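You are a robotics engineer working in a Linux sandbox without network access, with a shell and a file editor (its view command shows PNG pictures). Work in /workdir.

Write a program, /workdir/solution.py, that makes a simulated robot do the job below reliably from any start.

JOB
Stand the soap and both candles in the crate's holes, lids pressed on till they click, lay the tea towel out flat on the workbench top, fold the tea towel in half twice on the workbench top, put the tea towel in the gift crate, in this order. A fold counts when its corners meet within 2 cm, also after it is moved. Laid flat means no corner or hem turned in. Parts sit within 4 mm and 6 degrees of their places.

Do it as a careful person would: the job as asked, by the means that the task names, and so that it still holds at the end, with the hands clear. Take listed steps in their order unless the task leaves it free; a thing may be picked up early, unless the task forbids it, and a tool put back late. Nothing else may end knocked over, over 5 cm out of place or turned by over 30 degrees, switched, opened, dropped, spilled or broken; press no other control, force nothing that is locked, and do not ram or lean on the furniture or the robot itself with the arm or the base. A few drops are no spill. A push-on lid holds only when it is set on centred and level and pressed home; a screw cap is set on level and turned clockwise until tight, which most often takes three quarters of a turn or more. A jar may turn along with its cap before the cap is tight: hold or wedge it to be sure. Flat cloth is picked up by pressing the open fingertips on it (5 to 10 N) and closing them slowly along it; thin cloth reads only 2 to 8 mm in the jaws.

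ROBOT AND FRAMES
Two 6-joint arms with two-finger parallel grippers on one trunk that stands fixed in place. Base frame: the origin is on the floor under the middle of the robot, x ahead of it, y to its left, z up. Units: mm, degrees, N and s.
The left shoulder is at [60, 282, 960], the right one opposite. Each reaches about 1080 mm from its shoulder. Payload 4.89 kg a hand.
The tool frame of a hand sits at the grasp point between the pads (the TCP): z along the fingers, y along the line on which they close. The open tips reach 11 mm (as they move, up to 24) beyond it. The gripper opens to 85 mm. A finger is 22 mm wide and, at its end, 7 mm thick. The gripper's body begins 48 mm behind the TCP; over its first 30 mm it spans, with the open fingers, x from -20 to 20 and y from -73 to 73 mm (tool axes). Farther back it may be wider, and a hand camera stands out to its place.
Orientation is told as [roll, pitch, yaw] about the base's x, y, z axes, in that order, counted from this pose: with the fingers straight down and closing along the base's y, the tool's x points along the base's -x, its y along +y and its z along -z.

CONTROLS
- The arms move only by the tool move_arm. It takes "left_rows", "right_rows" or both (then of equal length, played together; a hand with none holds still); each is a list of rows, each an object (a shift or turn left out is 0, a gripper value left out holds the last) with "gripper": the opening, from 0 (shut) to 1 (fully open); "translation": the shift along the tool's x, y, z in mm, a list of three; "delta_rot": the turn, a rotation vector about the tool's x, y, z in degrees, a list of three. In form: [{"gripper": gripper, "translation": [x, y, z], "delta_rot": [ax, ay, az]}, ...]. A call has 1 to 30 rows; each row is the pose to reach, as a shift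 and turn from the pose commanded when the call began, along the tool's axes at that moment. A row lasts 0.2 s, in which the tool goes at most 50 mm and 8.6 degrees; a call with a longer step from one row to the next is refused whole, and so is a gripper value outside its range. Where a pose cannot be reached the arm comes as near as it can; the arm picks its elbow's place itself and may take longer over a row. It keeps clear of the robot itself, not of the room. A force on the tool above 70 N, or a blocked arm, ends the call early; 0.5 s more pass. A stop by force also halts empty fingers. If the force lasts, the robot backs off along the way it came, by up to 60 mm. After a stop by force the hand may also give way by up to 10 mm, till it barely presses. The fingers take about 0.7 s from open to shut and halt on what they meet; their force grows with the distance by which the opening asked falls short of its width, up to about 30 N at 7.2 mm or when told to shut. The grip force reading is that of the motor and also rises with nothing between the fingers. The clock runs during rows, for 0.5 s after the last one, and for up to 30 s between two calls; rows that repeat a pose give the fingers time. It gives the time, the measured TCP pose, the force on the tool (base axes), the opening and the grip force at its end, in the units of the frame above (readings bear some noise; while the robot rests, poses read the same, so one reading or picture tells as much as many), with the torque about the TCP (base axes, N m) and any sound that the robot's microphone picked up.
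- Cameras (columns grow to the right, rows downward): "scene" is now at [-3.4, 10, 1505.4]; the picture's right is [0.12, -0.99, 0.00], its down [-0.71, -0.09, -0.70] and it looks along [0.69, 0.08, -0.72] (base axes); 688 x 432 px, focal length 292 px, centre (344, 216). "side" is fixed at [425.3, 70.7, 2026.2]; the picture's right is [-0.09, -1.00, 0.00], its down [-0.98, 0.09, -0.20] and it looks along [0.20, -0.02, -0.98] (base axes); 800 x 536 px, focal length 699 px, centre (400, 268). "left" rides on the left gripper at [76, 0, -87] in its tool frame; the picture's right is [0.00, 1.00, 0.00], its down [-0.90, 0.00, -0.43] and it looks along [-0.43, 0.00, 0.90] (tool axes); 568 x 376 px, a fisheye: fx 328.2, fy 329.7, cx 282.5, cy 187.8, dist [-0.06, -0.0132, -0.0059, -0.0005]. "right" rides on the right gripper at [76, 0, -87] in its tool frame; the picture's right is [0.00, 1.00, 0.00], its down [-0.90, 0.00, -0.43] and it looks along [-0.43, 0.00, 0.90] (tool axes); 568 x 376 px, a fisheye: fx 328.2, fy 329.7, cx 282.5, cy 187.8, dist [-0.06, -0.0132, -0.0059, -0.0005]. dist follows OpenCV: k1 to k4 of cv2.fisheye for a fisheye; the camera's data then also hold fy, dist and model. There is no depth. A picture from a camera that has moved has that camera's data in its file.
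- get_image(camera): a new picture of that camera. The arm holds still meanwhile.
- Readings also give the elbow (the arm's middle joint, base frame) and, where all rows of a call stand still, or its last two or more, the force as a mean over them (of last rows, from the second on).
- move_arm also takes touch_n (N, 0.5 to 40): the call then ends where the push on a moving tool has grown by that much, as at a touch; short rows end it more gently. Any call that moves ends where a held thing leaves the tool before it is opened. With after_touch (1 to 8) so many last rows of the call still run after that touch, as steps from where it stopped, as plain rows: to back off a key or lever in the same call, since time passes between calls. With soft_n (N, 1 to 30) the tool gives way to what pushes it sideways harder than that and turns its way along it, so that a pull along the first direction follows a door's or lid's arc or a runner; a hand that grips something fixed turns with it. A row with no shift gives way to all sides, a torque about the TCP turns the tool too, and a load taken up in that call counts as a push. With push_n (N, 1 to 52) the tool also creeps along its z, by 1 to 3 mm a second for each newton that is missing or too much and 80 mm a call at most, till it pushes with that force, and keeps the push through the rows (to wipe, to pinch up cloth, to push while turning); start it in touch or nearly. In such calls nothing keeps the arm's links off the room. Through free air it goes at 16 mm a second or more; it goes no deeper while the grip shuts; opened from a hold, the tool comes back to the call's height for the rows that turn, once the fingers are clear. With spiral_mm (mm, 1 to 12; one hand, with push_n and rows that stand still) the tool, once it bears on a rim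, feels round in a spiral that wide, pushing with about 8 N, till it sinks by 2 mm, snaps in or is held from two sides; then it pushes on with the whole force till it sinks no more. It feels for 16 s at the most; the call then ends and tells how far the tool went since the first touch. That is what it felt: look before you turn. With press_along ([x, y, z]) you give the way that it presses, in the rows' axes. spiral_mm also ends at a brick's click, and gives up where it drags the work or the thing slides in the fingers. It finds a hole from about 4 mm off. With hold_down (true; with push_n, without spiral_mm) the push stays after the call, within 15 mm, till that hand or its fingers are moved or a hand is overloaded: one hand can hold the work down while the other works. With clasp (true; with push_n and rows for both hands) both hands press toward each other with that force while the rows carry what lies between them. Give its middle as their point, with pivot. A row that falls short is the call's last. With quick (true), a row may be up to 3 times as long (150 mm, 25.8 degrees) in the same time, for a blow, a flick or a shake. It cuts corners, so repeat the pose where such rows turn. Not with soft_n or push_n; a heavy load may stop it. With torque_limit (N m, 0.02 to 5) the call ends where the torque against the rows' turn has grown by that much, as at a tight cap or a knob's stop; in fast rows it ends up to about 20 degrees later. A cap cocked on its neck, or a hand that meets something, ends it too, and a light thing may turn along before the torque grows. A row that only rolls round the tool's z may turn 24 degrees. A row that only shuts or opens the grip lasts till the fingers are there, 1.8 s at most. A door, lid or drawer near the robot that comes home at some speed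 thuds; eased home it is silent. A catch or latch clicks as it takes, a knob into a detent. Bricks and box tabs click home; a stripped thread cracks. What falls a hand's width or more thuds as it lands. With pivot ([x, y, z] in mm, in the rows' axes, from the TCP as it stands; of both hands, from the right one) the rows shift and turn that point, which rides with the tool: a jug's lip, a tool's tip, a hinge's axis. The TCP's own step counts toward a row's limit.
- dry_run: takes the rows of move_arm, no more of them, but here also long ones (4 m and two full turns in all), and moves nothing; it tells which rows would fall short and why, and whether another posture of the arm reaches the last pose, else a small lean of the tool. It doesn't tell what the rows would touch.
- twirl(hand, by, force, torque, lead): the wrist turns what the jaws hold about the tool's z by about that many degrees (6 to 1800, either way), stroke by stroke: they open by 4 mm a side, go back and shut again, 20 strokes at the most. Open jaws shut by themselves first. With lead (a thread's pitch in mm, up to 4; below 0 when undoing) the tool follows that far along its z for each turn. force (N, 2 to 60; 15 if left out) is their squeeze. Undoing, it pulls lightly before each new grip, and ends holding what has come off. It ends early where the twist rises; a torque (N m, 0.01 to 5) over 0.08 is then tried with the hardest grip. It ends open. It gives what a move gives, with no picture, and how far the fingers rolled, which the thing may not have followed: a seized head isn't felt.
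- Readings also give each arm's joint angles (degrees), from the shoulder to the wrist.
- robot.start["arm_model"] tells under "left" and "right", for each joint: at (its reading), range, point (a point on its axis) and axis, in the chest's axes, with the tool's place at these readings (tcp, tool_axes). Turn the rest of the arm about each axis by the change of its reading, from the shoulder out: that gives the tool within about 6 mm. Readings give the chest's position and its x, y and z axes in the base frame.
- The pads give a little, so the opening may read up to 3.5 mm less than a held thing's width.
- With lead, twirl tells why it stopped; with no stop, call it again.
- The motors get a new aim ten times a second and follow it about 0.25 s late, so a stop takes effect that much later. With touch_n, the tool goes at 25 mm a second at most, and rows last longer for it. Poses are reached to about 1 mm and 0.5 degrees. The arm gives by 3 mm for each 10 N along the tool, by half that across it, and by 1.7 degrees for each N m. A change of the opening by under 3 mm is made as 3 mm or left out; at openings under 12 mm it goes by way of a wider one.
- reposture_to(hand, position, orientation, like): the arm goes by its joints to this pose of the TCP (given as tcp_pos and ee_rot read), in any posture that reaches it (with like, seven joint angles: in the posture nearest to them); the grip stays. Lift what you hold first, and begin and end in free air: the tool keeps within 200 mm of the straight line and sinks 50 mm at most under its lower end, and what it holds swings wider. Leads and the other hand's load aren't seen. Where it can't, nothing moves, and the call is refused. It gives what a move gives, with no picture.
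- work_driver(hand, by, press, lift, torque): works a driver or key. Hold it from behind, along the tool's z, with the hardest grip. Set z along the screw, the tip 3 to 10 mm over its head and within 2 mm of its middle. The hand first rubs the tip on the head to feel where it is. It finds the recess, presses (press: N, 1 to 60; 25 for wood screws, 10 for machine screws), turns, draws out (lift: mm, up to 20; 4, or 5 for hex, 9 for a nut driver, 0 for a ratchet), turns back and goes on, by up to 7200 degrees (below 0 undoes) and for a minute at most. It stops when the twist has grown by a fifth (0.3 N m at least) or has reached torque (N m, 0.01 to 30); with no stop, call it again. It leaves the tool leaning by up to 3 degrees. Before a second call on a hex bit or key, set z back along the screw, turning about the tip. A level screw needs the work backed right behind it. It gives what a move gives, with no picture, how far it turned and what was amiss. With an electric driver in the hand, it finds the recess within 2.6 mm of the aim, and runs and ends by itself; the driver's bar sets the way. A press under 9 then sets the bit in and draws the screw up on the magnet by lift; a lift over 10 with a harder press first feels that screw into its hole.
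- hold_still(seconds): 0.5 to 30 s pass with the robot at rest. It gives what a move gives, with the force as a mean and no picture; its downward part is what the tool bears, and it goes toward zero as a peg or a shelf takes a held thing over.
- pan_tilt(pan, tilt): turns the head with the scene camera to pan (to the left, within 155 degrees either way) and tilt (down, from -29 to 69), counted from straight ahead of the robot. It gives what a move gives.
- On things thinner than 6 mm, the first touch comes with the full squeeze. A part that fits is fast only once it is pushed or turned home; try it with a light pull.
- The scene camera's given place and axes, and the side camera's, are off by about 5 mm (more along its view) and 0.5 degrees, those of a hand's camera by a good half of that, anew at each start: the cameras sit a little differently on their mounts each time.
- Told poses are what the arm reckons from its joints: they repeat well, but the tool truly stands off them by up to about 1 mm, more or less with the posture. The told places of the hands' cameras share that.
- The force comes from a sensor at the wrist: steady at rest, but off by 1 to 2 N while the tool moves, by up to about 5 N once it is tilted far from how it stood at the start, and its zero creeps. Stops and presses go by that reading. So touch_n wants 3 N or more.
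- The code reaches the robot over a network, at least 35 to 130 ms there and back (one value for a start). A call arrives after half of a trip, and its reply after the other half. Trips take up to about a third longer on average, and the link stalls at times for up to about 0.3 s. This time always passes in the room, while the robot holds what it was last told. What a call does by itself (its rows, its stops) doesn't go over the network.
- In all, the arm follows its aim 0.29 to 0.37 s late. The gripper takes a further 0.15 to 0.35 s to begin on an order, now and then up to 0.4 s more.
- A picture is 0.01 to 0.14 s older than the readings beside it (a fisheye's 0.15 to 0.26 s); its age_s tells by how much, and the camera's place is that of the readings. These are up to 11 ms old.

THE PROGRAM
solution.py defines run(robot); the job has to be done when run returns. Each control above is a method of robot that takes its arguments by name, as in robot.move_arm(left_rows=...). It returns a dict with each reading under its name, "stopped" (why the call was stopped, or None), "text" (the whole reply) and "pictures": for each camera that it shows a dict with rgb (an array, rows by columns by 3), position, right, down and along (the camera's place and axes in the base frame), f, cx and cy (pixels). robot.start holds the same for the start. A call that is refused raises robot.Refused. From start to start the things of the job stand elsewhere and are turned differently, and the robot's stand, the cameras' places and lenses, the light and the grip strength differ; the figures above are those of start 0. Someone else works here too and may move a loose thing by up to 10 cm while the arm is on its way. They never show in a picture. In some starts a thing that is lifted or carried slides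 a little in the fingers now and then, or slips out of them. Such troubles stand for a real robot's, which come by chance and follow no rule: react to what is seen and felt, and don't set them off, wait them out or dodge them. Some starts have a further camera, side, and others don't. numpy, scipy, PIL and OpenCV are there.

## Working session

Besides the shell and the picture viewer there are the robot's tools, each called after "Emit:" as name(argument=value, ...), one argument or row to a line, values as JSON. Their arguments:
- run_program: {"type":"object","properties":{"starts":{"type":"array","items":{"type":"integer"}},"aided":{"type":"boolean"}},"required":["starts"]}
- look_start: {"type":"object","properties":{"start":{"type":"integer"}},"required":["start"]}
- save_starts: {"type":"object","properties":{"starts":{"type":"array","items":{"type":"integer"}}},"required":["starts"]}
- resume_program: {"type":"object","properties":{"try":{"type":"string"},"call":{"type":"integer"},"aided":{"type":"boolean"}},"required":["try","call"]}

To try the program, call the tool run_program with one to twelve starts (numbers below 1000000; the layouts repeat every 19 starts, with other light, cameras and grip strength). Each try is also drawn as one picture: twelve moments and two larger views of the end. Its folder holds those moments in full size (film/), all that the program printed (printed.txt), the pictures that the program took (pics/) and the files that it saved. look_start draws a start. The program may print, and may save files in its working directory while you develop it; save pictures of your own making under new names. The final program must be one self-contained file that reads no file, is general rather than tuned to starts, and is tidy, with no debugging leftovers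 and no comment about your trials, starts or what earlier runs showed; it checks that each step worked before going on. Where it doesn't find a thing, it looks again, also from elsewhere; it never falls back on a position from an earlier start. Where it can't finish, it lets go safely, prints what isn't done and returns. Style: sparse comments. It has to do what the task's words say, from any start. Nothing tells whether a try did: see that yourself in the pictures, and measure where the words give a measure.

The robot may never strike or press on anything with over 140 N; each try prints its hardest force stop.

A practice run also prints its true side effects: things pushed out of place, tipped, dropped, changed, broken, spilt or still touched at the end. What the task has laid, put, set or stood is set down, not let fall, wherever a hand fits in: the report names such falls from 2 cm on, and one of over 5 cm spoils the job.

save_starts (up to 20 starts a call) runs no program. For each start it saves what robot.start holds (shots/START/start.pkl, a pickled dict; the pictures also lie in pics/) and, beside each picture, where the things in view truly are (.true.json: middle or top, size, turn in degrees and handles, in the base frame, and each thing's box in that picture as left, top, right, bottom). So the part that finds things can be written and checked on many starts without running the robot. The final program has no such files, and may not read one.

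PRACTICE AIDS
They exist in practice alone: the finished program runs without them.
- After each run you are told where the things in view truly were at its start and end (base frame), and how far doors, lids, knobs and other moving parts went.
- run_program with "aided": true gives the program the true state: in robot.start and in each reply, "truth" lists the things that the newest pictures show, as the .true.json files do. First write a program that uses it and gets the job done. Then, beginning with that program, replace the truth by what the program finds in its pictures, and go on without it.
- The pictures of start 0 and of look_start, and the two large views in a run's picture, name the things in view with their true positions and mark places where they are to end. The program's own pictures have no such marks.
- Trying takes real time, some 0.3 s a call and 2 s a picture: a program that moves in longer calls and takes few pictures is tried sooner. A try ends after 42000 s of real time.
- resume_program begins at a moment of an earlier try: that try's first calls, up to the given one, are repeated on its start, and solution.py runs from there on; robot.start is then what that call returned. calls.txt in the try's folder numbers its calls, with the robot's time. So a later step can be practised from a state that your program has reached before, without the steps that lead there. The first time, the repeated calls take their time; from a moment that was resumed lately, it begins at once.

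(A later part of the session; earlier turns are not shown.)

```bash
cd /workdir; ls; ls src dev; wc -l src/*; cat dev/full.sh dev/mk.sh; cat /tmp/body.py
```

```text
__pycache__
dev
pics
runs
shots
solution.py
src
start0
viz
dev:
base0.py
cam.py
cl.py
cr1.py
cr2.py
crop.py
crops.py
dry.py
exp_common.py
f0.py
f1.py
f2.py
fake.py
flap.py
full.sh
halves.py
k1.py
kin.py
lg.sh
lib.py
mk.sh
mont.py
par.sh
raw.py
room.py
segcmp.py
show.py
sub.py
t1.py
t2.py
t3.py
t4.py
t5.py
truth.py
tv.py
w1.py
zoom.py

src:
a_geom.py
b_motion.py
c_camera.py
d_sight.py
e_parts.py
f_cloth.py
g_towel.py
h_fold.py
z_main.py
    85 src/a_geom.py
   310 src/b_motion.py
   165 src/c_camera.py
   263 src/d_sight.py
   382 src/e_parts.py
   241 src/f_cloth.py
   390 src/g_towel.py
   181 src/h_fold.py
    60 src/z_main.py
  2077 total
#!/bin/bash
# full build with logging: full.sh [extra.py]
cd /workdir; cat $(ls src/[a-z]_*.py) dev/exp_common.py > solution.py
echo 'Arms=XArms; run=guarded(run)' >> solution.py; [ -n "$1" ] && cat $1 >> solution.py; python3 -m py_compile solution.py; date
#!/bin/bash
# experiment build: mk.sh < body
cd /workdir; cat $(ls src/[a-y]_*.py) dev/exp_common.py - > solution.py; python3 -m py_compile solution.py; date
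ST={14:{'bench': (420.0, -428.0), 'crate': [618.4, 365.1, 90.4], 'mounts': {'left': [0.38, 3.2, 6.0, 0.07, 0.13, -0.08], 'right': [-1.59, 0.73, -0.17, -0.16, 0.17, 0.13]}}}
def main(robot):
    a,P=restore(robot,ST[14],229)
    P.filled={k:[True]*len(v) for k,v in P.filled.items()}
    F=Folder(a,P); f=a.bench.front
    frame=Frame(F.cloth_in(a.shot('right'))); frame.shows(2)
    line=Line(frame.corners[0],frame.corners[3]); L=32
    edge=line.moved([f-L,line.middle[1]],90)
    spot=lambda l,h: l.ends[h]-SIDE[h]*25*l.way+58*l.body
    F.wipe({h:(spot(line,h),spot(edge,h)) for h in HANDS},5)
    TW(a,'dragged','right')
    room=P.crate.compartment(); a.bench.loose=P.crate.walls()+P.packed()
    goal=edge.moved(room.xy+70*heading(room.yaw+90),room.yaw)
    drape=Drape(width=80,free=140,depth=26,aside=26,stored=26,floor=6,drag=14,clear=70)
    move=Move(drape,edge,goal,(0,0),(0,0))
    T=35; c,s=heading(T)
    def low(d,z,g): return {h:(p,r,g) for h,(p,r) in move.poses(edge,d+g/2*c,z+g/2*s,T,g).items()}
    LOG([round(a.clearance(q)) for q in (low(12,40,85),low(12,-36,85),low(26,-36,85),low(26,2,8))])
    a.travel(low(-14,40,85),settle=3); TW(a,'above','right')
    LOG(a.move(low(-14,-32,85),low(L-7,-32,85),step=5,settle=1,touch_n=8)); TW(a,'under','right')
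    a.move(low(L-7,3,85),step=5,settle=2); TW(a,'raised','right')
    rows=[low(L-7,3,g) for g in np.linspace(85,8,12)]+[{h:(p,r,0) for h,(p,r,g) in low(L-7,3,8).items()}]*3
    LOG(a.play(rows),[a.gap(h) for h in HANDS],[a.force(h).round().tolist() for h in HANDS]); TW(a,'pinch','right')
    F.held=dict.fromkeys(HANDS,0)
    dips=(0,-10); desc=move.trailing(24,0,dips)
    F.carry([move.poses(edge,d,z,t) for d,z,t in ((30,30,30),(110,170,10),(130,215,10))]+desc[:1],18,settle=8)
    TW(a,'hung','right'); LOG([a.gap(h) for h in HANDS])
    F.carry(desc[1:],14,free_end=False,settle=2); TW(a,'down','right')
    a.fingers({h:[14.0,26.0,26.0] for h in HANDS}); F.held.clear()
    F.carry([{h:(a.pos(h)+at(-out*goal.body,up),a.rot(h)) for h in HANDS} for out,up in ((26,8),(30,70))],8)
    P.park('right'); TW(a,'packed',P.look_at_crate().hand)
run=guarded(main)
```

```bash
cd /workdir; cat src/h_fold.py
```

```text
# ---------------------------------------------------------------- folding the towel

class Line:
    """A line across the cloth, its ends named by the hands that take them; the cloth trails toward body."""

    def __init__(self, right, left, side=1):
        self.ends = {"right": np.asarray(right, float), "left": np.asarray(left, float)}
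        self.middle, self.length = (self.ends["right"] + self.ends["left"]) / 2, dist(right, left)
        self.way, self.side = unit(self.ends["left"] - self.ends["right"]), side
        self.body, self.yaw = -side * normal(self.way), bearing(self.way)

    def moved(self, middle, yaw):
        half = self.length / 2 * heading(yaw)
        return Line(np.asarray(middle) - half, np.asarray(middle) + half, self.side)


@dataclasses.dataclass
class Drape:
    """How the cloth is pinched at a line, and how it hangs and is trailed down."""
    width: float
    free: float
    depth: float = 3.0
    shift: float = 0.0
    aside: float = 20.0
    stored: float = 24.0
    floor: float = 0.0
    drag: float = 45.0
    clear: float = 25.0
    tilts: tuple = (35, 25, 15, 0)


FIRST_FOLD = Drape(width=48, free=TOWEL_LONG / 2 - 24)
SECOND_FOLD = Drape(width=80, free=TOWEL_SHORT / 2 - 24)
INTO_CRATE = Drape(width=70, free=70, depth=61, shift=35, aside=24, stored=96, floor=6, drag=12, clear=95, tilts=(0,))


class Move:
    """Both hands on the ends of a line, each pinch closing across it, from there to a goal."""

    def __init__(self, drape, line, goal, dips, turns):
        self.drape, self.line, self.goal, self.dips, self.turns = drape, line, goal, dips, turns
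        self.descent = None

    def poses(self, line, depth, z, tilt=0.0, gap=0.0, dips=None):
        """The poses with the fingertips that far toward the cloth's side, and tilted to point at it."""
        poses = {}
        for hand, dip, turn in zip(HANDS, dips or self.dips, self.turns):
            inward = -SIDE[hand] * line.way
            r = (turned(at(normal(line.body), 0), -tilt) @ turned(at(normal(inward), 0), dip)
                 @ tool(bearing(inward) + turn))
            xy = line.ends[hand] + self.drape.aside * inward + depth * line.body
            poses[hand] = tips_on(at(xy, BENCH_TOP + z), r, gap), r
        return poses

    def pinching(self, z):
        return self.poses(self.line, self.drape.depth, z, 0.0, self.drape.width)

    def trailing(self, first_tilt, last_tilt, dips):
        """From hanging free down to the crease on the goal."""
        d = self.drape
        run = d.free + d.drag
        return [self.poses(self.goal, d.stored + ahead, d.floor + z, first_tilt + k * (last_tilt - first_tilt), 0.0, dips)
                for ahead, z, k in ((run, d.free + d.clear - d.floor, 0), (run - 12, d.free - 5, 0), (0.7 * run, 0.78 * d.free, 0.3),
                                    (0.3 * run, 0.4 * d.free, 0.7), (0.08 * run, 0.14 * d.free + 8, 1), (0, 10, 1))]

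    def plan(self, arms):
        """Finds the descent with the most tilt at its end; gives that tilt, or None if the arms have no room."""
        def fit(steps):
            return all(arms.clearance(step) > 10 for step in steps)

        d, low, end = self.drape, self.pinching(-2), self.poses(self.goal, 0, 0)
        if (not fit([low, self.pinching(60)])
                or any(abs(arms.swing_and_spin(hand, *low[hand], *end[hand])[1]) > 150 for hand in HANDS)):
            return None
        near = [(self.dips[0] + a, self.dips[1] + b) for a, b in ((0, 0), (10, 0), (0, 10), (-10, 0), (0, -10))]
        for last, dips in itertools.product(d.tilts, near):
            if fit([self.poses(self.goal, d.stored - out, d.floor + z, last, 0.0, dips) for out, z in ((0, -6 if d.floor else 8), (d.shift or 24, 40))]):
                for first in (0, 12, 24, 36):
                    self.descent = self.trailing(first, last, dips)
                    if fit(self.descent):
                        self.info = first, last, dips
                        return last
        return None


class Folder(ClothHands):
    """Folds the towel by hanging it from a line through its middle and laying it down doubled."""

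    DIPS = sorted(itertools.product(range(-30, 31, 10), repeat=2), key=lambda dips: math.hypot(*dips))

    def choose(self, drape, ways):
        """Of several lines with their goals, the move with the hands most nearly upright: its cost, and the move."""
        best = (np.inf, None)
        for dips, (k, (line, goal)) in itertools.product(self.DIPS, enumerate(ways)):
            for turns in itertools.product((0, 180), repeat=2):
                cost, move = 2 * k + math.hypot(*dips), Move(drape, line, goal, dips, turns)
                tilt = move.plan(self.arms) if cost < best[0] else None
                if tilt is not None:
                    best = min(best, (cost + 1.2 * (drape.tilts[0] - tilt), move), key=lambda option: option[0])
        return best

    def take_line(self, cloth, move):
        """Pinches both ends of the line at once, so that the layers do not shift."""
        arms, drape = self.arms, move.drape
        LOG("line", round(move.line.yaw), move.turns, move.dips, move.info)
        arms.travel({hand: (p, r, drape.width) for hand, (p, r) in move.pinching(60).items()}, settle=3)
        edges = np.concatenate([cloth.edges_in(arms.shot(hand)) for hand in HANDS])
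        LOG("edges", len(edges), round(float(edges.mean()), 2))
        if edges.sum() < 0.7 * len(edges):
            raise Trouble("the towel is not where it was")
        arms.move(move.pinching(16), step=15)
        self.stroke(HANDS, 0.0, 10, move.line.body * drape.shift / (drape.width / 2))
        self.held = dict.fromkeys(HANDS, 0)
        TW(arms, "pinch", "right")
        LOG("pinched", {hand: arms.gap(hand) for hand in HANDS}, [(arms.pos(h) - move.pinching(0)[h][0]).round().tolist() for h in HANDS])
        self.check_holds()

    def lay_down(self, move):
        """Lifts the held cloth till it hangs free, and trails it down till its crease lies on the goal."""
        arms, drape = self.arms, move.drape
        self.carry([move.poses(move.line, drape.depth + drape.shift, z) for z in (30, drape.free + drape.clear)]
                   + move.descent[:1], 18, settle=8)
        TW(arms, "hung", "right")
        LOG([arms.gap(hand) for hand in HANDS])
        self.carry(move.descent[1:], 14, free_end=False, settle=2)
        TW(arms, "down", "right")
        if drape.floor:
            self.stroke(HANDS, drape.width, 9, move.goal.body)
            TW(arms, "opened", "right")
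        else:
            arms.fingers({hand: [14.0, 26.0, 26.0] for hand in HANDS})
        self.held.clear()
        self.carry([{hand: (arms.pos(hand) + at(-out * move.goal.body, up), arms.rot(hand)) for hand in HANDS}
                    for out, up in (((0, 80),) if drape.floor else ((30, 16), (40, 70)))], 8)

    def shift(self, frame, drape, ways):
        move = self.choose(drape, ways)[1]
        if move is None:
            raise Trouble("there is no room to move the towel")
        for hand in HANDS:
            self.packer.park(hand)
        self.take_line(frame.cloth, move)
        self.lay_down(move)

    def fold_once(self, frame):
        lines = {0: Line(frame.middle(3), frame.middle(1)), 180: Line(frame.middle(1), frame.middle(3), -1)}
        self.shift(frame, FIRST_FOLD, [(line, line.moved([self.bench.front + 178, self.bench.right + y], yaw))
                                       for y in (500, 460, 420) for yaw, line in lines.items()])

    def fold_again(self, frame):
        line = Line(frame.middle(0), frame.middle(2))
        self.shift(frame, SECOND_FOLD, [(line, line.moved([self.bench.front + 80, self.bench.right + 330], 90))])

    def folded(self, times):
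        """The towel's frame, if it is seen to be folded that often with its corners together."""
        frame = Frame(self.survey(*[("right", 150, 330, 400)] * (times == 2)))
        return frame if frame.shows(times) else None

    def way_into(self, line, crate):
        """The towel's line with its goal in a crate, which is taken to stand there from now on."""
        self.packer.crate, room = crate, crate.compartment()
        self.bench.loose = crate.walls() + self.packer.packed()
        yaw = line.yaw + wrap(room.yaw - line.yaw, 180)
        return [(line, line.moved(room.xy + 88 * heading(yaw + 90), yaw))]

    def put_in_crate(self, frame):
        """Takes the folded towel beside its second crease, and lays it in the compartment."""
        packer, line = self.packer, Line(frame.corners[0], frame.corners[3])
        crate = packer.crate
        spare = crate.rim()[0][:, 1].min() - frame.corners[:, 1].max() - 50
        spots = (Crate(crate.xy - [0, by], crate.yaw) for by in (0, 50, 100, 150) if by < spare)
        spot = next((spot for spot in spots if self.choose(INTO_CRATE, self.way_into(line, spot))[0] < 16), crate)
        LOG("bring", spot.xy - crate.xy)
        packer.crate = crate
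        packer.park("right")
        packer.slide_crate(spot, 20)
        self.shift(frame, INTO_CRATE, self.way_into(line, packer.crate))
        packer.park("right")
        TW(self.arms, "packed", packer.look_at_crate().hand)
```

```bash
cd /workdir; cat src/f_cloth.py src/z_main.py dev/exp_common.py
```

```text
# ---------------------------------------------------------------- seeing the towel

TOWEL_LONG, TOWEL_SHORT = 478.0, 326.0
STRIPES = (17.5, 31.5)


class Corner:
    """A point of the outline; at a true corner, hem and edge lead along the short and the long side."""

    def __init__(self, tip, inward, hem=None, edge=None, runs=(0.0, 0.0)):
        self.tip, self.inward, self.hem, self.edge = tip, inward, hem, edge
        self.hem_run, self.edge_run = runs
        self.true = hem is not None

    def pinches(self):
        """The ways to pinch it, the better one first: the spot, where the cloth leads from it, and the opening."""
        across = [(self.tip + 38 * self.inward, self.inward, 55.0)]
        return [(self.tip + 18 * self.edge + 31 * self.hem, self.edge, 42.0)] + across if self.true else across


class Cloth:
    """The towel as one picture shows it on the bench."""

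    def __init__(self, shot, bench):
        self.extent = (bench.front - 30, bench.right - 20), (bench.back, bench.left - 180), bench.top + 1
        view = self.view = TopView(shot, *self.extent)
        lean = (shot.origin[0] - view.x) / (shot.origin[2] - view.z)
        past_ledge = view.x + np.maximum(85 * lean, 115 * lean)
        self.seen = (view.seen & (view.x > bench.front + 5) & (view.y > bench.right + 4)
                     & (past_ledge < bench.ledge - 3) & (view.x < bench.back - 35))
        logs = view.logs(0.9)
        r, g, b = np.moveaxis(logs, -1, 0)
        self.light = logs.mean(2)
        self.mask = self.segment(g - b, r - g)
        self.found = self.mask is not None
        self.outline, self.corners = np.zeros((0, 2)), []
        if not self.found:
            return
        self.red = (r - g) - np.median((r - g)[self.mask])
        self.area = float((self.mask & self.seen).sum())
        self.points = view.place(np.argwhere(self.mask)[::7])
        self.middle = self.points.mean(0)
        contour = max(cv2.findContours(self.mask.astype(np.uint8), cv2.RETR_EXTERNAL, cv2.CHAIN_APPROX_NONE)[0],
                      key=len)[:, 0, ::-1]
        self.trace(view.place(contour))
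        self.corners = self.find_corners()

    def segment(self, yellow, red):
        """The towel is found by its red print; print and all, it is less yellow than the wood."""
        if self.seen.sum() < 3000:
            return None
        lit = opened(self.seen & (self.light > np.median(self.light[self.seen]) - 0.9), 1)
        ink = cv2.morphologyEx(np.where(lit, red - yellow, np.float32(9)), cv2.MORPH_TOPHAT, disc(12))
        printed = opened(~grown(~lit, 2) & (ink > 0.2), 1)
        if printed.sum() < 100:
            return None
        smooth, beside = cv2.medianBlur(yellow, 5), lit & grown(printed, 4)
        tan = smooth - local_mean(smooth, beside, 40)
        pale = opened(lit & (tan < 0.025), 2)
        seeds = 1 * ndimage.binary_propagation(pale & beside, mask=pale) + 2 * opened(lit & (tan > 0.17), 1)
        relief = np.where(lit, 60 + 400 * tan.clip(-0.1, 0.4), 255).astype(np.uint8)
        mask = lit & (cv2.watershed(np.dstack([relief] * 3), np.where(lit, seeds, 3).astype(np.int32)) == 1)
        for _ in range(2):
            core, wood = opened(mask, 3), lit & ~grown(opened(mask, 2), 4)
            if not core.any() or not wood.any():
                return None
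            mask = lit & (yellow < 0.5 * (local_mean(yellow, core, 20) + local_mean(yellow, wood, 14)))
        mask = opened(closed(mask | printed, 2), 1)
        labels, _ = ndimage.label(mask | closed(opened(mask, 3), 24) & ~self.seen)
        mask = ndimage.binary_fill_holes(labels == np.argmax(np.bincount(labels[printed])))
        return mask if mask.sum() > 1500 else None

    def trace(self, contour):
        """Keeps the outline with a point every millimetre, and which of it is really seen."""
        smooth = ndimage.gaussian_filter1d(contour, 1.0, axis=0, mode="wrap")
        loop = np.vstack([smooth, smooth[:1]])
        run = np.concatenate([[0], np.cumsum(np.linalg.norm(np.diff(loop, axis=0), axis=1))])
        self.outline = np.column_stack([np.interp(np.arange(0, run[-1], 1.0), run, loop[:, k]) for k in (0, 1)])
        self.real = self.view.sample(grown(~self.seen, 2), self.outline) < 0.5

    def covers(self, xy):
        return self.view.sample(self.mask, xy) > 0.5

    def along(self, i, first, last):
        return (i + np.arange(first, last, 1 if last > first else -1)) % len(self.outline)

    def straight_run(self, i, way):
        """How far the outline goes on from its point i without a kink or bend."""
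        path = self.outline[self.along(i, way * 6, way * min(640, len(self.outline) // 2))]
        if len(path) < 40:
            return 0.0
        steps = path[24:] - path[:-24]
        course = np.unwrap(np.arctan2(steps[:, 1], steps[:, 0]))
        kink = np.concatenate([np.zeros(min(16, len(course))), abs(course[16:] - course[:-16])])
        bad = (abs(course - np.median(course[:40])) > 0.5) | (kink > 0.33)
        return dist(self.outline[i], path[(np.argmax(bad) if bad.any() else len(course) - 1) + 16])

    def stripe_score(self, tip, hem, edge):
        across = normal(hem) * np.sign(normal(hem) @ edge)
        offsets = np.arange(0, 46.0)
        skew = edge / max(edge @ across, 0.5)
        grid = tip + offsets[:, None, None] * skew + np.arange(5, 26.0, 2)[None, :, None] * hem
        profile = self.view.sample(np.where(self.mask, self.red, 0), grid).mean(1)
        best = 0.0
        for shift in np.arange(-4, 4.1, 1.0):
            for scale in (0.85, 1.0, 1.12):
                first, second, between, rim = np.interp(
                    shift + scale * np.array([*STRIPES, np.mean(STRIPES), 8.0]), offsets, profile)
                best = max(best, min(first, second) - max(between, rim))
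        return best

    def find_corners(self):
        p = self.outline
        if len(p) < 150:
            return []
        a, b = np.roll(p, 20, 0) - p, np.roll(p, -20, 0) - p
        angle = np.degrees(abs(np.arctan2(a[:, 0] * b[:, 1] - a[:, 1] * b[:, 0], (a * b).sum(1))))
        angle[~self.covers(p + 0.3 * (a + b))] = 180
        corners = []
        for i in np.flatnonzero((angle < 125) & (angle == ndimage.minimum_filter1d(angle, 41, mode="wrap"))):
            if not self.real[self.along(i, -26, 26)].all():
                continue
            sides = []
            for way in (1, -1):
                run = self.straight_run(i, way)
                middle, d = fit_line(p[self.along(i, way * 6, way * int(np.clip(run - 15, 28, 60)))])
                sides.append((middle, d * np.sign(d @ (middle - p[i])), run))
            (m1, d1, run1), (m2, d2, run2) = sides
            corner = Corner(p[i], unit(d1 + d2))
            if abs(d1 @ d2) < 0.45 and dist(crossing(m1, d1, m2, d2), p[i]) < 8:
                tip = crossing(m1, d1, m2, d2)
                one, two = self.stripe_score(tip, d1, d2), self.stripe_score(tip, d2, d1)
                if max(one, two) > 0.08:
                    corner = (Corner(tip, unit(d1 + d2), d1, d2, (run1, run2)) if one > two
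                              else Corner(tip, unit(d1 + d2), d2, d1, (run2, run1)))
            corners.append(corner)
        return corners

    def end_toward(self, way, within=15):
        """The corner, or else the point of the outline, that lies farthest in a direction."""
        tip = self.outline[np.argmax(np.where(self.real, self.outline @ way, -1e9))]
        return self.corner_near(tip, within)

    def corner_near(self, xy, within):
        """The nearest true corner, or else the nearest point of the outline."""
        near = [c for c in self.corners if c.true and dist(c.tip, xy) < within]
        tip = self.outline[np.argmin(np.linalg.norm(self.outline - xy, axis=1))]
        return min(near, key=lambda c: dist(c.tip, xy), default=self.rim_at(tip))

    def rim_at(self, tip):
        return Corner(tip, unit((self.points[np.linalg.norm(self.points - tip, axis=1) < 55] - tip).sum(0)))

    def edges_in(self, shot):
        """For the points of the outline that a later picture shows, whether there is still an edge."""
        view = TopView(shot, *self.extent)
        logs = view.logs(1.5)
        out = normal((np.roll(self.outline, 5, 0) - np.roll(self.outline, -5, 0)).T).T
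        out *= 1 if self.covers(self.outline - out).mean() > 0.5 else -1
        pairs = np.array([self.outline - out, self.outline + out])
        lit = view.seen & (logs[..., 1] > np.median(logs[..., 1][view.seen]) - 0.9)
        inside, outside = view.sample(logs[..., 1] - logs[..., 2], pairs)
        return (outside > inside + 0.07)[self.real & (view.sample(lit, pairs) > 0.99).all(0) & (pairs[1, :, 0] > view.low[0] + 33)]

    def tips(self, y):
        """Where it reaches farthest to the front, on either side of y."""
        rim = self.outline[self.real]
        return {hand: rim[np.argmin(rim[:, 0] + 1000 * (SIDE[hand] * (rim[:, 1] - y) < 50))] for hand in HANDS}

    def upper_tip(self, tips):
        """Of two overlapping halves, the upper one's edge runs on past their notch as a faint dark line."""
        right, left = tips["right"], tips["left"]
        rim = self.outline[(self.outline[:, 1] >= right[1]) & (self.outline[:, 1] <= left[1])
                           & (self.outline[:, 0] < max(right[0], left[0]) + 120)]
        notch = max(rim, key=lambda p: (p - right) @ normal(right - left), default=right)
        dark = cv2.morphologyEx(self.view.logs(1.0)[..., 0], cv2.MORPH_BLACKHAT, disc(5)).clip(0, 0.06)
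        dark[grown(self.red > 0.1, 2) | grown(~(self.mask & self.seen), 4)] = 0

        def score(tip):
            ways = [heading(bearing(notch - tip) + turn) for turn in range(-14, 15, 2)]
            lines = [notch + off * normal(way) + np.arange(10, 150, 2)[:, None] * way for way in ways for off in range(-8, 9, 2)]
            return self.view.sample(dark, lines).mean(1).max() - 1e-4 * tip[0]

        return max(HANDS, key=lambda hand: score(tips[hand]))


class Frame:
    """The four straight sides that fit a cloth's outline; corners run front right, back right, back left, front left."""

    def __init__(self, cloth):
        self.cloth = cloth
        seen = cloth.outline[cloth.real if cloth.real.sum() > 100 else slice(None)]
        corners = cv2.boxPoints(cv2.minAreaRect(cloth.outline.astype(np.float32))).astype(float)
        corners = np.array(sorted(corners, key=lambda c: bearing(c - corners.mean(0))))
        for reach in (22, 9, 4):
            lines = []
            for a, b in zip(corners, np.roll(corners, -1, 0)):
                way = unit(b - a)
                near = seen[(abs((seen - a) @ normal(way)) < reach) & (abs((seen - (a + b) / 2) @ way) < dist(a, b) / 2 - 12)]
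                lines.append(fit_line(near) if len(near) > 0.3 * dist(a, b) + 2 else (a, way))
            corners = np.array([crossing(*lines[k - 1], *lines[k]) for k in range(4)])
        self.corners = corners
        self.sides = np.linalg.norm(np.roll(corners, -1, 0) - corners, axis=1)
        self.skew = abs(dist(corners[0], corners[2]) - dist(corners[1], corners[3]))
        polygon = corners.astype(np.float32)
        self.stray = max(abs(cv2.pointPolygonTest(polygon, (float(x), float(y)), True)) for x, y in seen[::2])
        self.blunt = max(np.linalg.norm(seen - corner, axis=1).min() for corner in corners)

    def middle(self, side):
        """The middle of the right, back, left or front side."""
        return (self.corners[side] + self.corners[(side + 1) % 4]) / 2

    def shows(self, folds):
        """Whether this is the towel folded that often, with no hem or corner turned in or standing out."""
        deep, wide, under, over, ragged = ((TOWEL_SHORT, TOWEL_LONG, 9, 13, 7.5), (TOWEL_SHORT, TOWEL_LONG / 2, 12, 16, 16),
                                           (TOWEL_SHORT / 2, TOWEL_LONG / 2, 22, 28, 22))[folds]
        error = self.sides - [deep, wide, deep, wide]
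        LOG("frame", self.corners[0] - [self.cloth.view.low[0] + 30, self.cloth.view.low[1] + 20], self.sides, "skew", self.skew, "stray", self.stray, "blunt", self.blunt)
        return -under < error.min() and error.max() < over and max(self.stray, self.blunt, self.skew / 2.5) < ragged


def hanging_end(shot, bench, grip):
    """The lowest point of the towel that hangs from a grip, seen against the wardrobe and the bench."""
    x, z = np.meshgrid(grip[0] + np.arange(-140, 140, 2.0), np.arange(bench.top + 6, grip[2] - 150, 2.0))
    points = np.dstack([x, np.full_like(x, grip[1]), z])
    uv = shot.pixels(points).astype(np.float32)
    ray = points - shot.origin
    reach = np.minimum((bench.right - 25 - grip[1]) / ray[..., 1], (bench.top - z) / np.minimum(ray[..., 2], -1e-6))
    behind = x + reach * ray[..., 0]
    seen = ((cv2.remap(shot.clear().astype(np.uint8), uv, None, cv2.INTER_NEAREST) > 0)
            & (behind > bench.front) & (behind < bench.ledge))
    _, g, b = np.moveaxis(np.log(cv2.blur(cv2.remap(shot.rgb, uv, None, cv2.INTER_LINEAR), (3, 3)) + 6.0), -1, 0)
    if seen.sum() < 3000:
        return None
    white, wood = np.percentile((g - b)[seen], [1.5, 70])
    labels, count = ndimage.label(opened(seen & (g - b < white + 0.45 * (wood - white)), 1))
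    if not count or wood - white < 0.12:
        return None
    towel = points[labels == 1 + np.argmax(np.bincount(labels.ravel())[1:])]
    return towel[np.argmin(towel[:, 2])]


# ---------------------------------------------------------------- the job

class Job:
    STEPS = ["lay the towel out flat", "fold the towel once", "fold the towel again", "put the towel in the crate"]

    def __init__(self, arms):
        self.arms, self.packer = arms, Packer(arms)
        self.hands, self.home, self.done = None, None, 0

    def fold_towel(self):
        """Takes the steps in turn, each from a look that shows the last one done; else it begins anew."""
        spreader, folder = Spreader(self.arms, self.packer), Folder(self.arms, self.packer)
        frame, failures = None, 0
        while self.done < len(self.STEPS) and failures < 8:
            self.hands = folder if self.done else spreader
            try:
                if self.done:
                    (folder.fold_once, folder.fold_again, folder.put_in_crate)[self.done - 1](frame)
                else:
                    self.packer.park("right")
                    self.packer.look_at_crate()
                    self.packer.make_room(640)
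                    LOG("STATE", keep(self.arms, self.packer, home=[*self.home.xy.round(1).tolist(), round(float(self.home.yaw), 1)]))
                    frame = spreader.spread()
                self.done += 1
            except Trouble:
                failures += 1 if self.done else 3
                self.hands.put_down(*self.hands.held)
            if self.hands is folder and self.done < len(self.STEPS):
                frame = folder.folded(self.done - 1)
                if frame is None:
                    self.done, failures = 0, failures + 1

    def do(self):
        packer = self.packer
        packer.find_room()
        packer.pack()
        packer.look_at_crate()
        self.home = packer.crate
        self.fold_towel()

    def tidy_up(self):
        if self.hands:
            self.hands.put_down(*self.hands.held)
        if self.home:
            self.packer.park("right")
            self.packer.slide_crate(self.home, 10)
        if self.arms.bench:
            self.packer.park("left")


def run(robot):
    job = Job(Arms(robot))
    for step in (job.do, job.tidy_up):
        try:
            step()
        except Trouble as trouble:
            print("Stopped:", trouble)
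    for item in job.packer.undone() + job.STEPS[job.done:]:
        print("Not done:", item)
import time
ARMS=[]
def LOG(*a):
    f=lambda v: np.round(v,1).tolist() if isinstance(v,(np.ndarray,float,np.floating)) else v
    print('%.0f'%ARMS[0].state.get('t',0),'c%d'%ARMS[0].n,*[f(v) for v in a],file=open('log.txt','a'))
_init=Trouble.__init__
def _logged(self,*a): _init(self,*a); LOG('TROUBLE',*a)
Trouble.__init__=_logged
class XArms(Arms):
    dt=0;n=0
    def __init__(self,robot): super().__init__(robot); ARMS.append(self)
    def call(self,name,**kw):
        t=time.time(); o=super().call(name,**kw); self.dt=time.time()-t
        self.n=getattr(self,'n',0)+1
        return o
    def shot(self,camera):
        sh=super().shot(camera)
        self.n+=1; self.k=self.n
        import pickle
        pickle.dump((sh,getattr(self,'bench',None)),open('shot%03d.pkl'%self.k,'wb')) if 0 else pickle.dump(dict(sh=dict(sh.__dict__),bench=self.bench and (self.bench.front,self.bench.right)),open('shot%03d.pkl'%self.k,'wb'))
        return sh
    def show(s,tag,hs=HANDS):
        o=s.state
        print(tag,'t',o.get('t'),'real %.0f'%s.dt,('STOP '+o['stopped'][:70]) if o.get('stopped') else '',*[(h[0],o[h+'_tcp_pos'],o[h+'_wrist_force'],o[h+'_finger_gap']) for h in hs],flush=True)
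    def tw(s,cam='scene',tag=''):
        o=s.robot.get_image(camera=cam)
        t=[t for t in o['truth'] if t['name']=='tea towel']
        if t: print('   towel',tag,str(t[0]['own_corners']).replace('.0',''),t[0]['lies_open'],t[0]['top_z'],flush=True)
        return np.array(t[0]['own_corners']) if t else None
def setup(robot):
    a=XArms(robot)
    T=robot.start.get('truth') or []
    if not any(t['name']=='workbench top' for t in T): T=robot.get_image(camera='scene')['truth']
    b=[t for t in T if t['name']=='workbench top'][0]
    a.bench=Bench(b['top'][0]-229.5,b['top'][1]-590,740.0)
    a.truth=T
    return a
def lean_for(a,hand,p,yaws,pitches=(0,10,-10,20,-20,30,-30,40,-40,50),margin=15,alone=True):
    for pt in pitches:
        for y in yaws:
            if a.clearance({hand:(p,tool(y,pt))},alone)>margin: return y,pt
    raise Trouble('no lean %s %s %s'%(hand,p,yaws))
def tcp_for(xy,z,R,gap):
    """TCP so that the tips' lowest edge is at xy,z"""
    x=R[:,0]; e=-11*x*np.clip(x[2]/0.15,-1,1)
    return at(xy,z)-tip_reach(gap)*R[:,2]-e
def pinch(a,hand,xy,R,g=55,push=7,pics=True,n=8):
    p=tcp_for(xy,743,R,g)
    a.move({hand:(p+[0,0,60],R,g)})
    if pics: a.tw(hand)
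    a.move({hand:(p,R,g)},step=20)
    a.fingers({hand:[g]*3+list(np.linspace(g,0,n+1)[1:])},push_n=push); a.show('pinched',[hand])
    if pics: a.tw(hand)
CAM_AT=np.array([76.0,0,-87]); CAM_AX=np.array([-0.4307,0,0.9025])
def look_pose(target,d,yaw,pitch):
    R=tool(yaw,pitch); return np.asarray(target,float)-R@(CAM_AT+d*CAM_AX),R
def thing(T,name): return [t for t in T if t['name']==name and 'centre' in t]
def TW(a,tag,cam='scene'):
    o=a.robot.get_image(camera=cam); a.n+=1
    cv2.imwrite('v%03d_%s.jpg'%(a.n,tag),o['pictures'][cam]['rgb'][:,:,::-1])
    t=[t for t in o.get('truth',[]) if t['name']=='tea towel']
    B=a.bench
    if t: LOG('TW',tag,(np.array(t[0]['own_corners'])-[B.front,B.right,740]).round().astype(int).tolist(),t[0]['lies_open'],t[0]['top_z']-740)
    return np.array(t[0]['own_corners'])[:,:2] if t else None
def keep(a,P,**kw):
    import pickle
    return dict(bench=(float(a.bench.front),float(a.bench.right)),crate=np.round([*P.crate.xy,P.crate.yaw],1).tolist(),mounts={h:m.round(2).tolist() for h,m in a.mounts.items()},**kw)
def guarded(f):
    def run(robot):
        try: f(robot)
        except Exception as e:
            import traceback
            LOG('CRASH',repr(e)[:200],' '.join('%s:%d'%(q.name,q.lineno) for q in traceback.extract_tb(e.__traceback__)))
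    return run
def restore(robot,st,n=0):
    a=XArms(robot); a.n=n; a.bench=Bench(*st['bench'],740.0); a.mounts={h:np.array(m) for h,m in st['mounts'].items()}
    P=Packer(a); P.crate=Crate(st['crate'][:2],st['crate'][2]); a.bench.loose=P.crate.walls()
    return a,P
```

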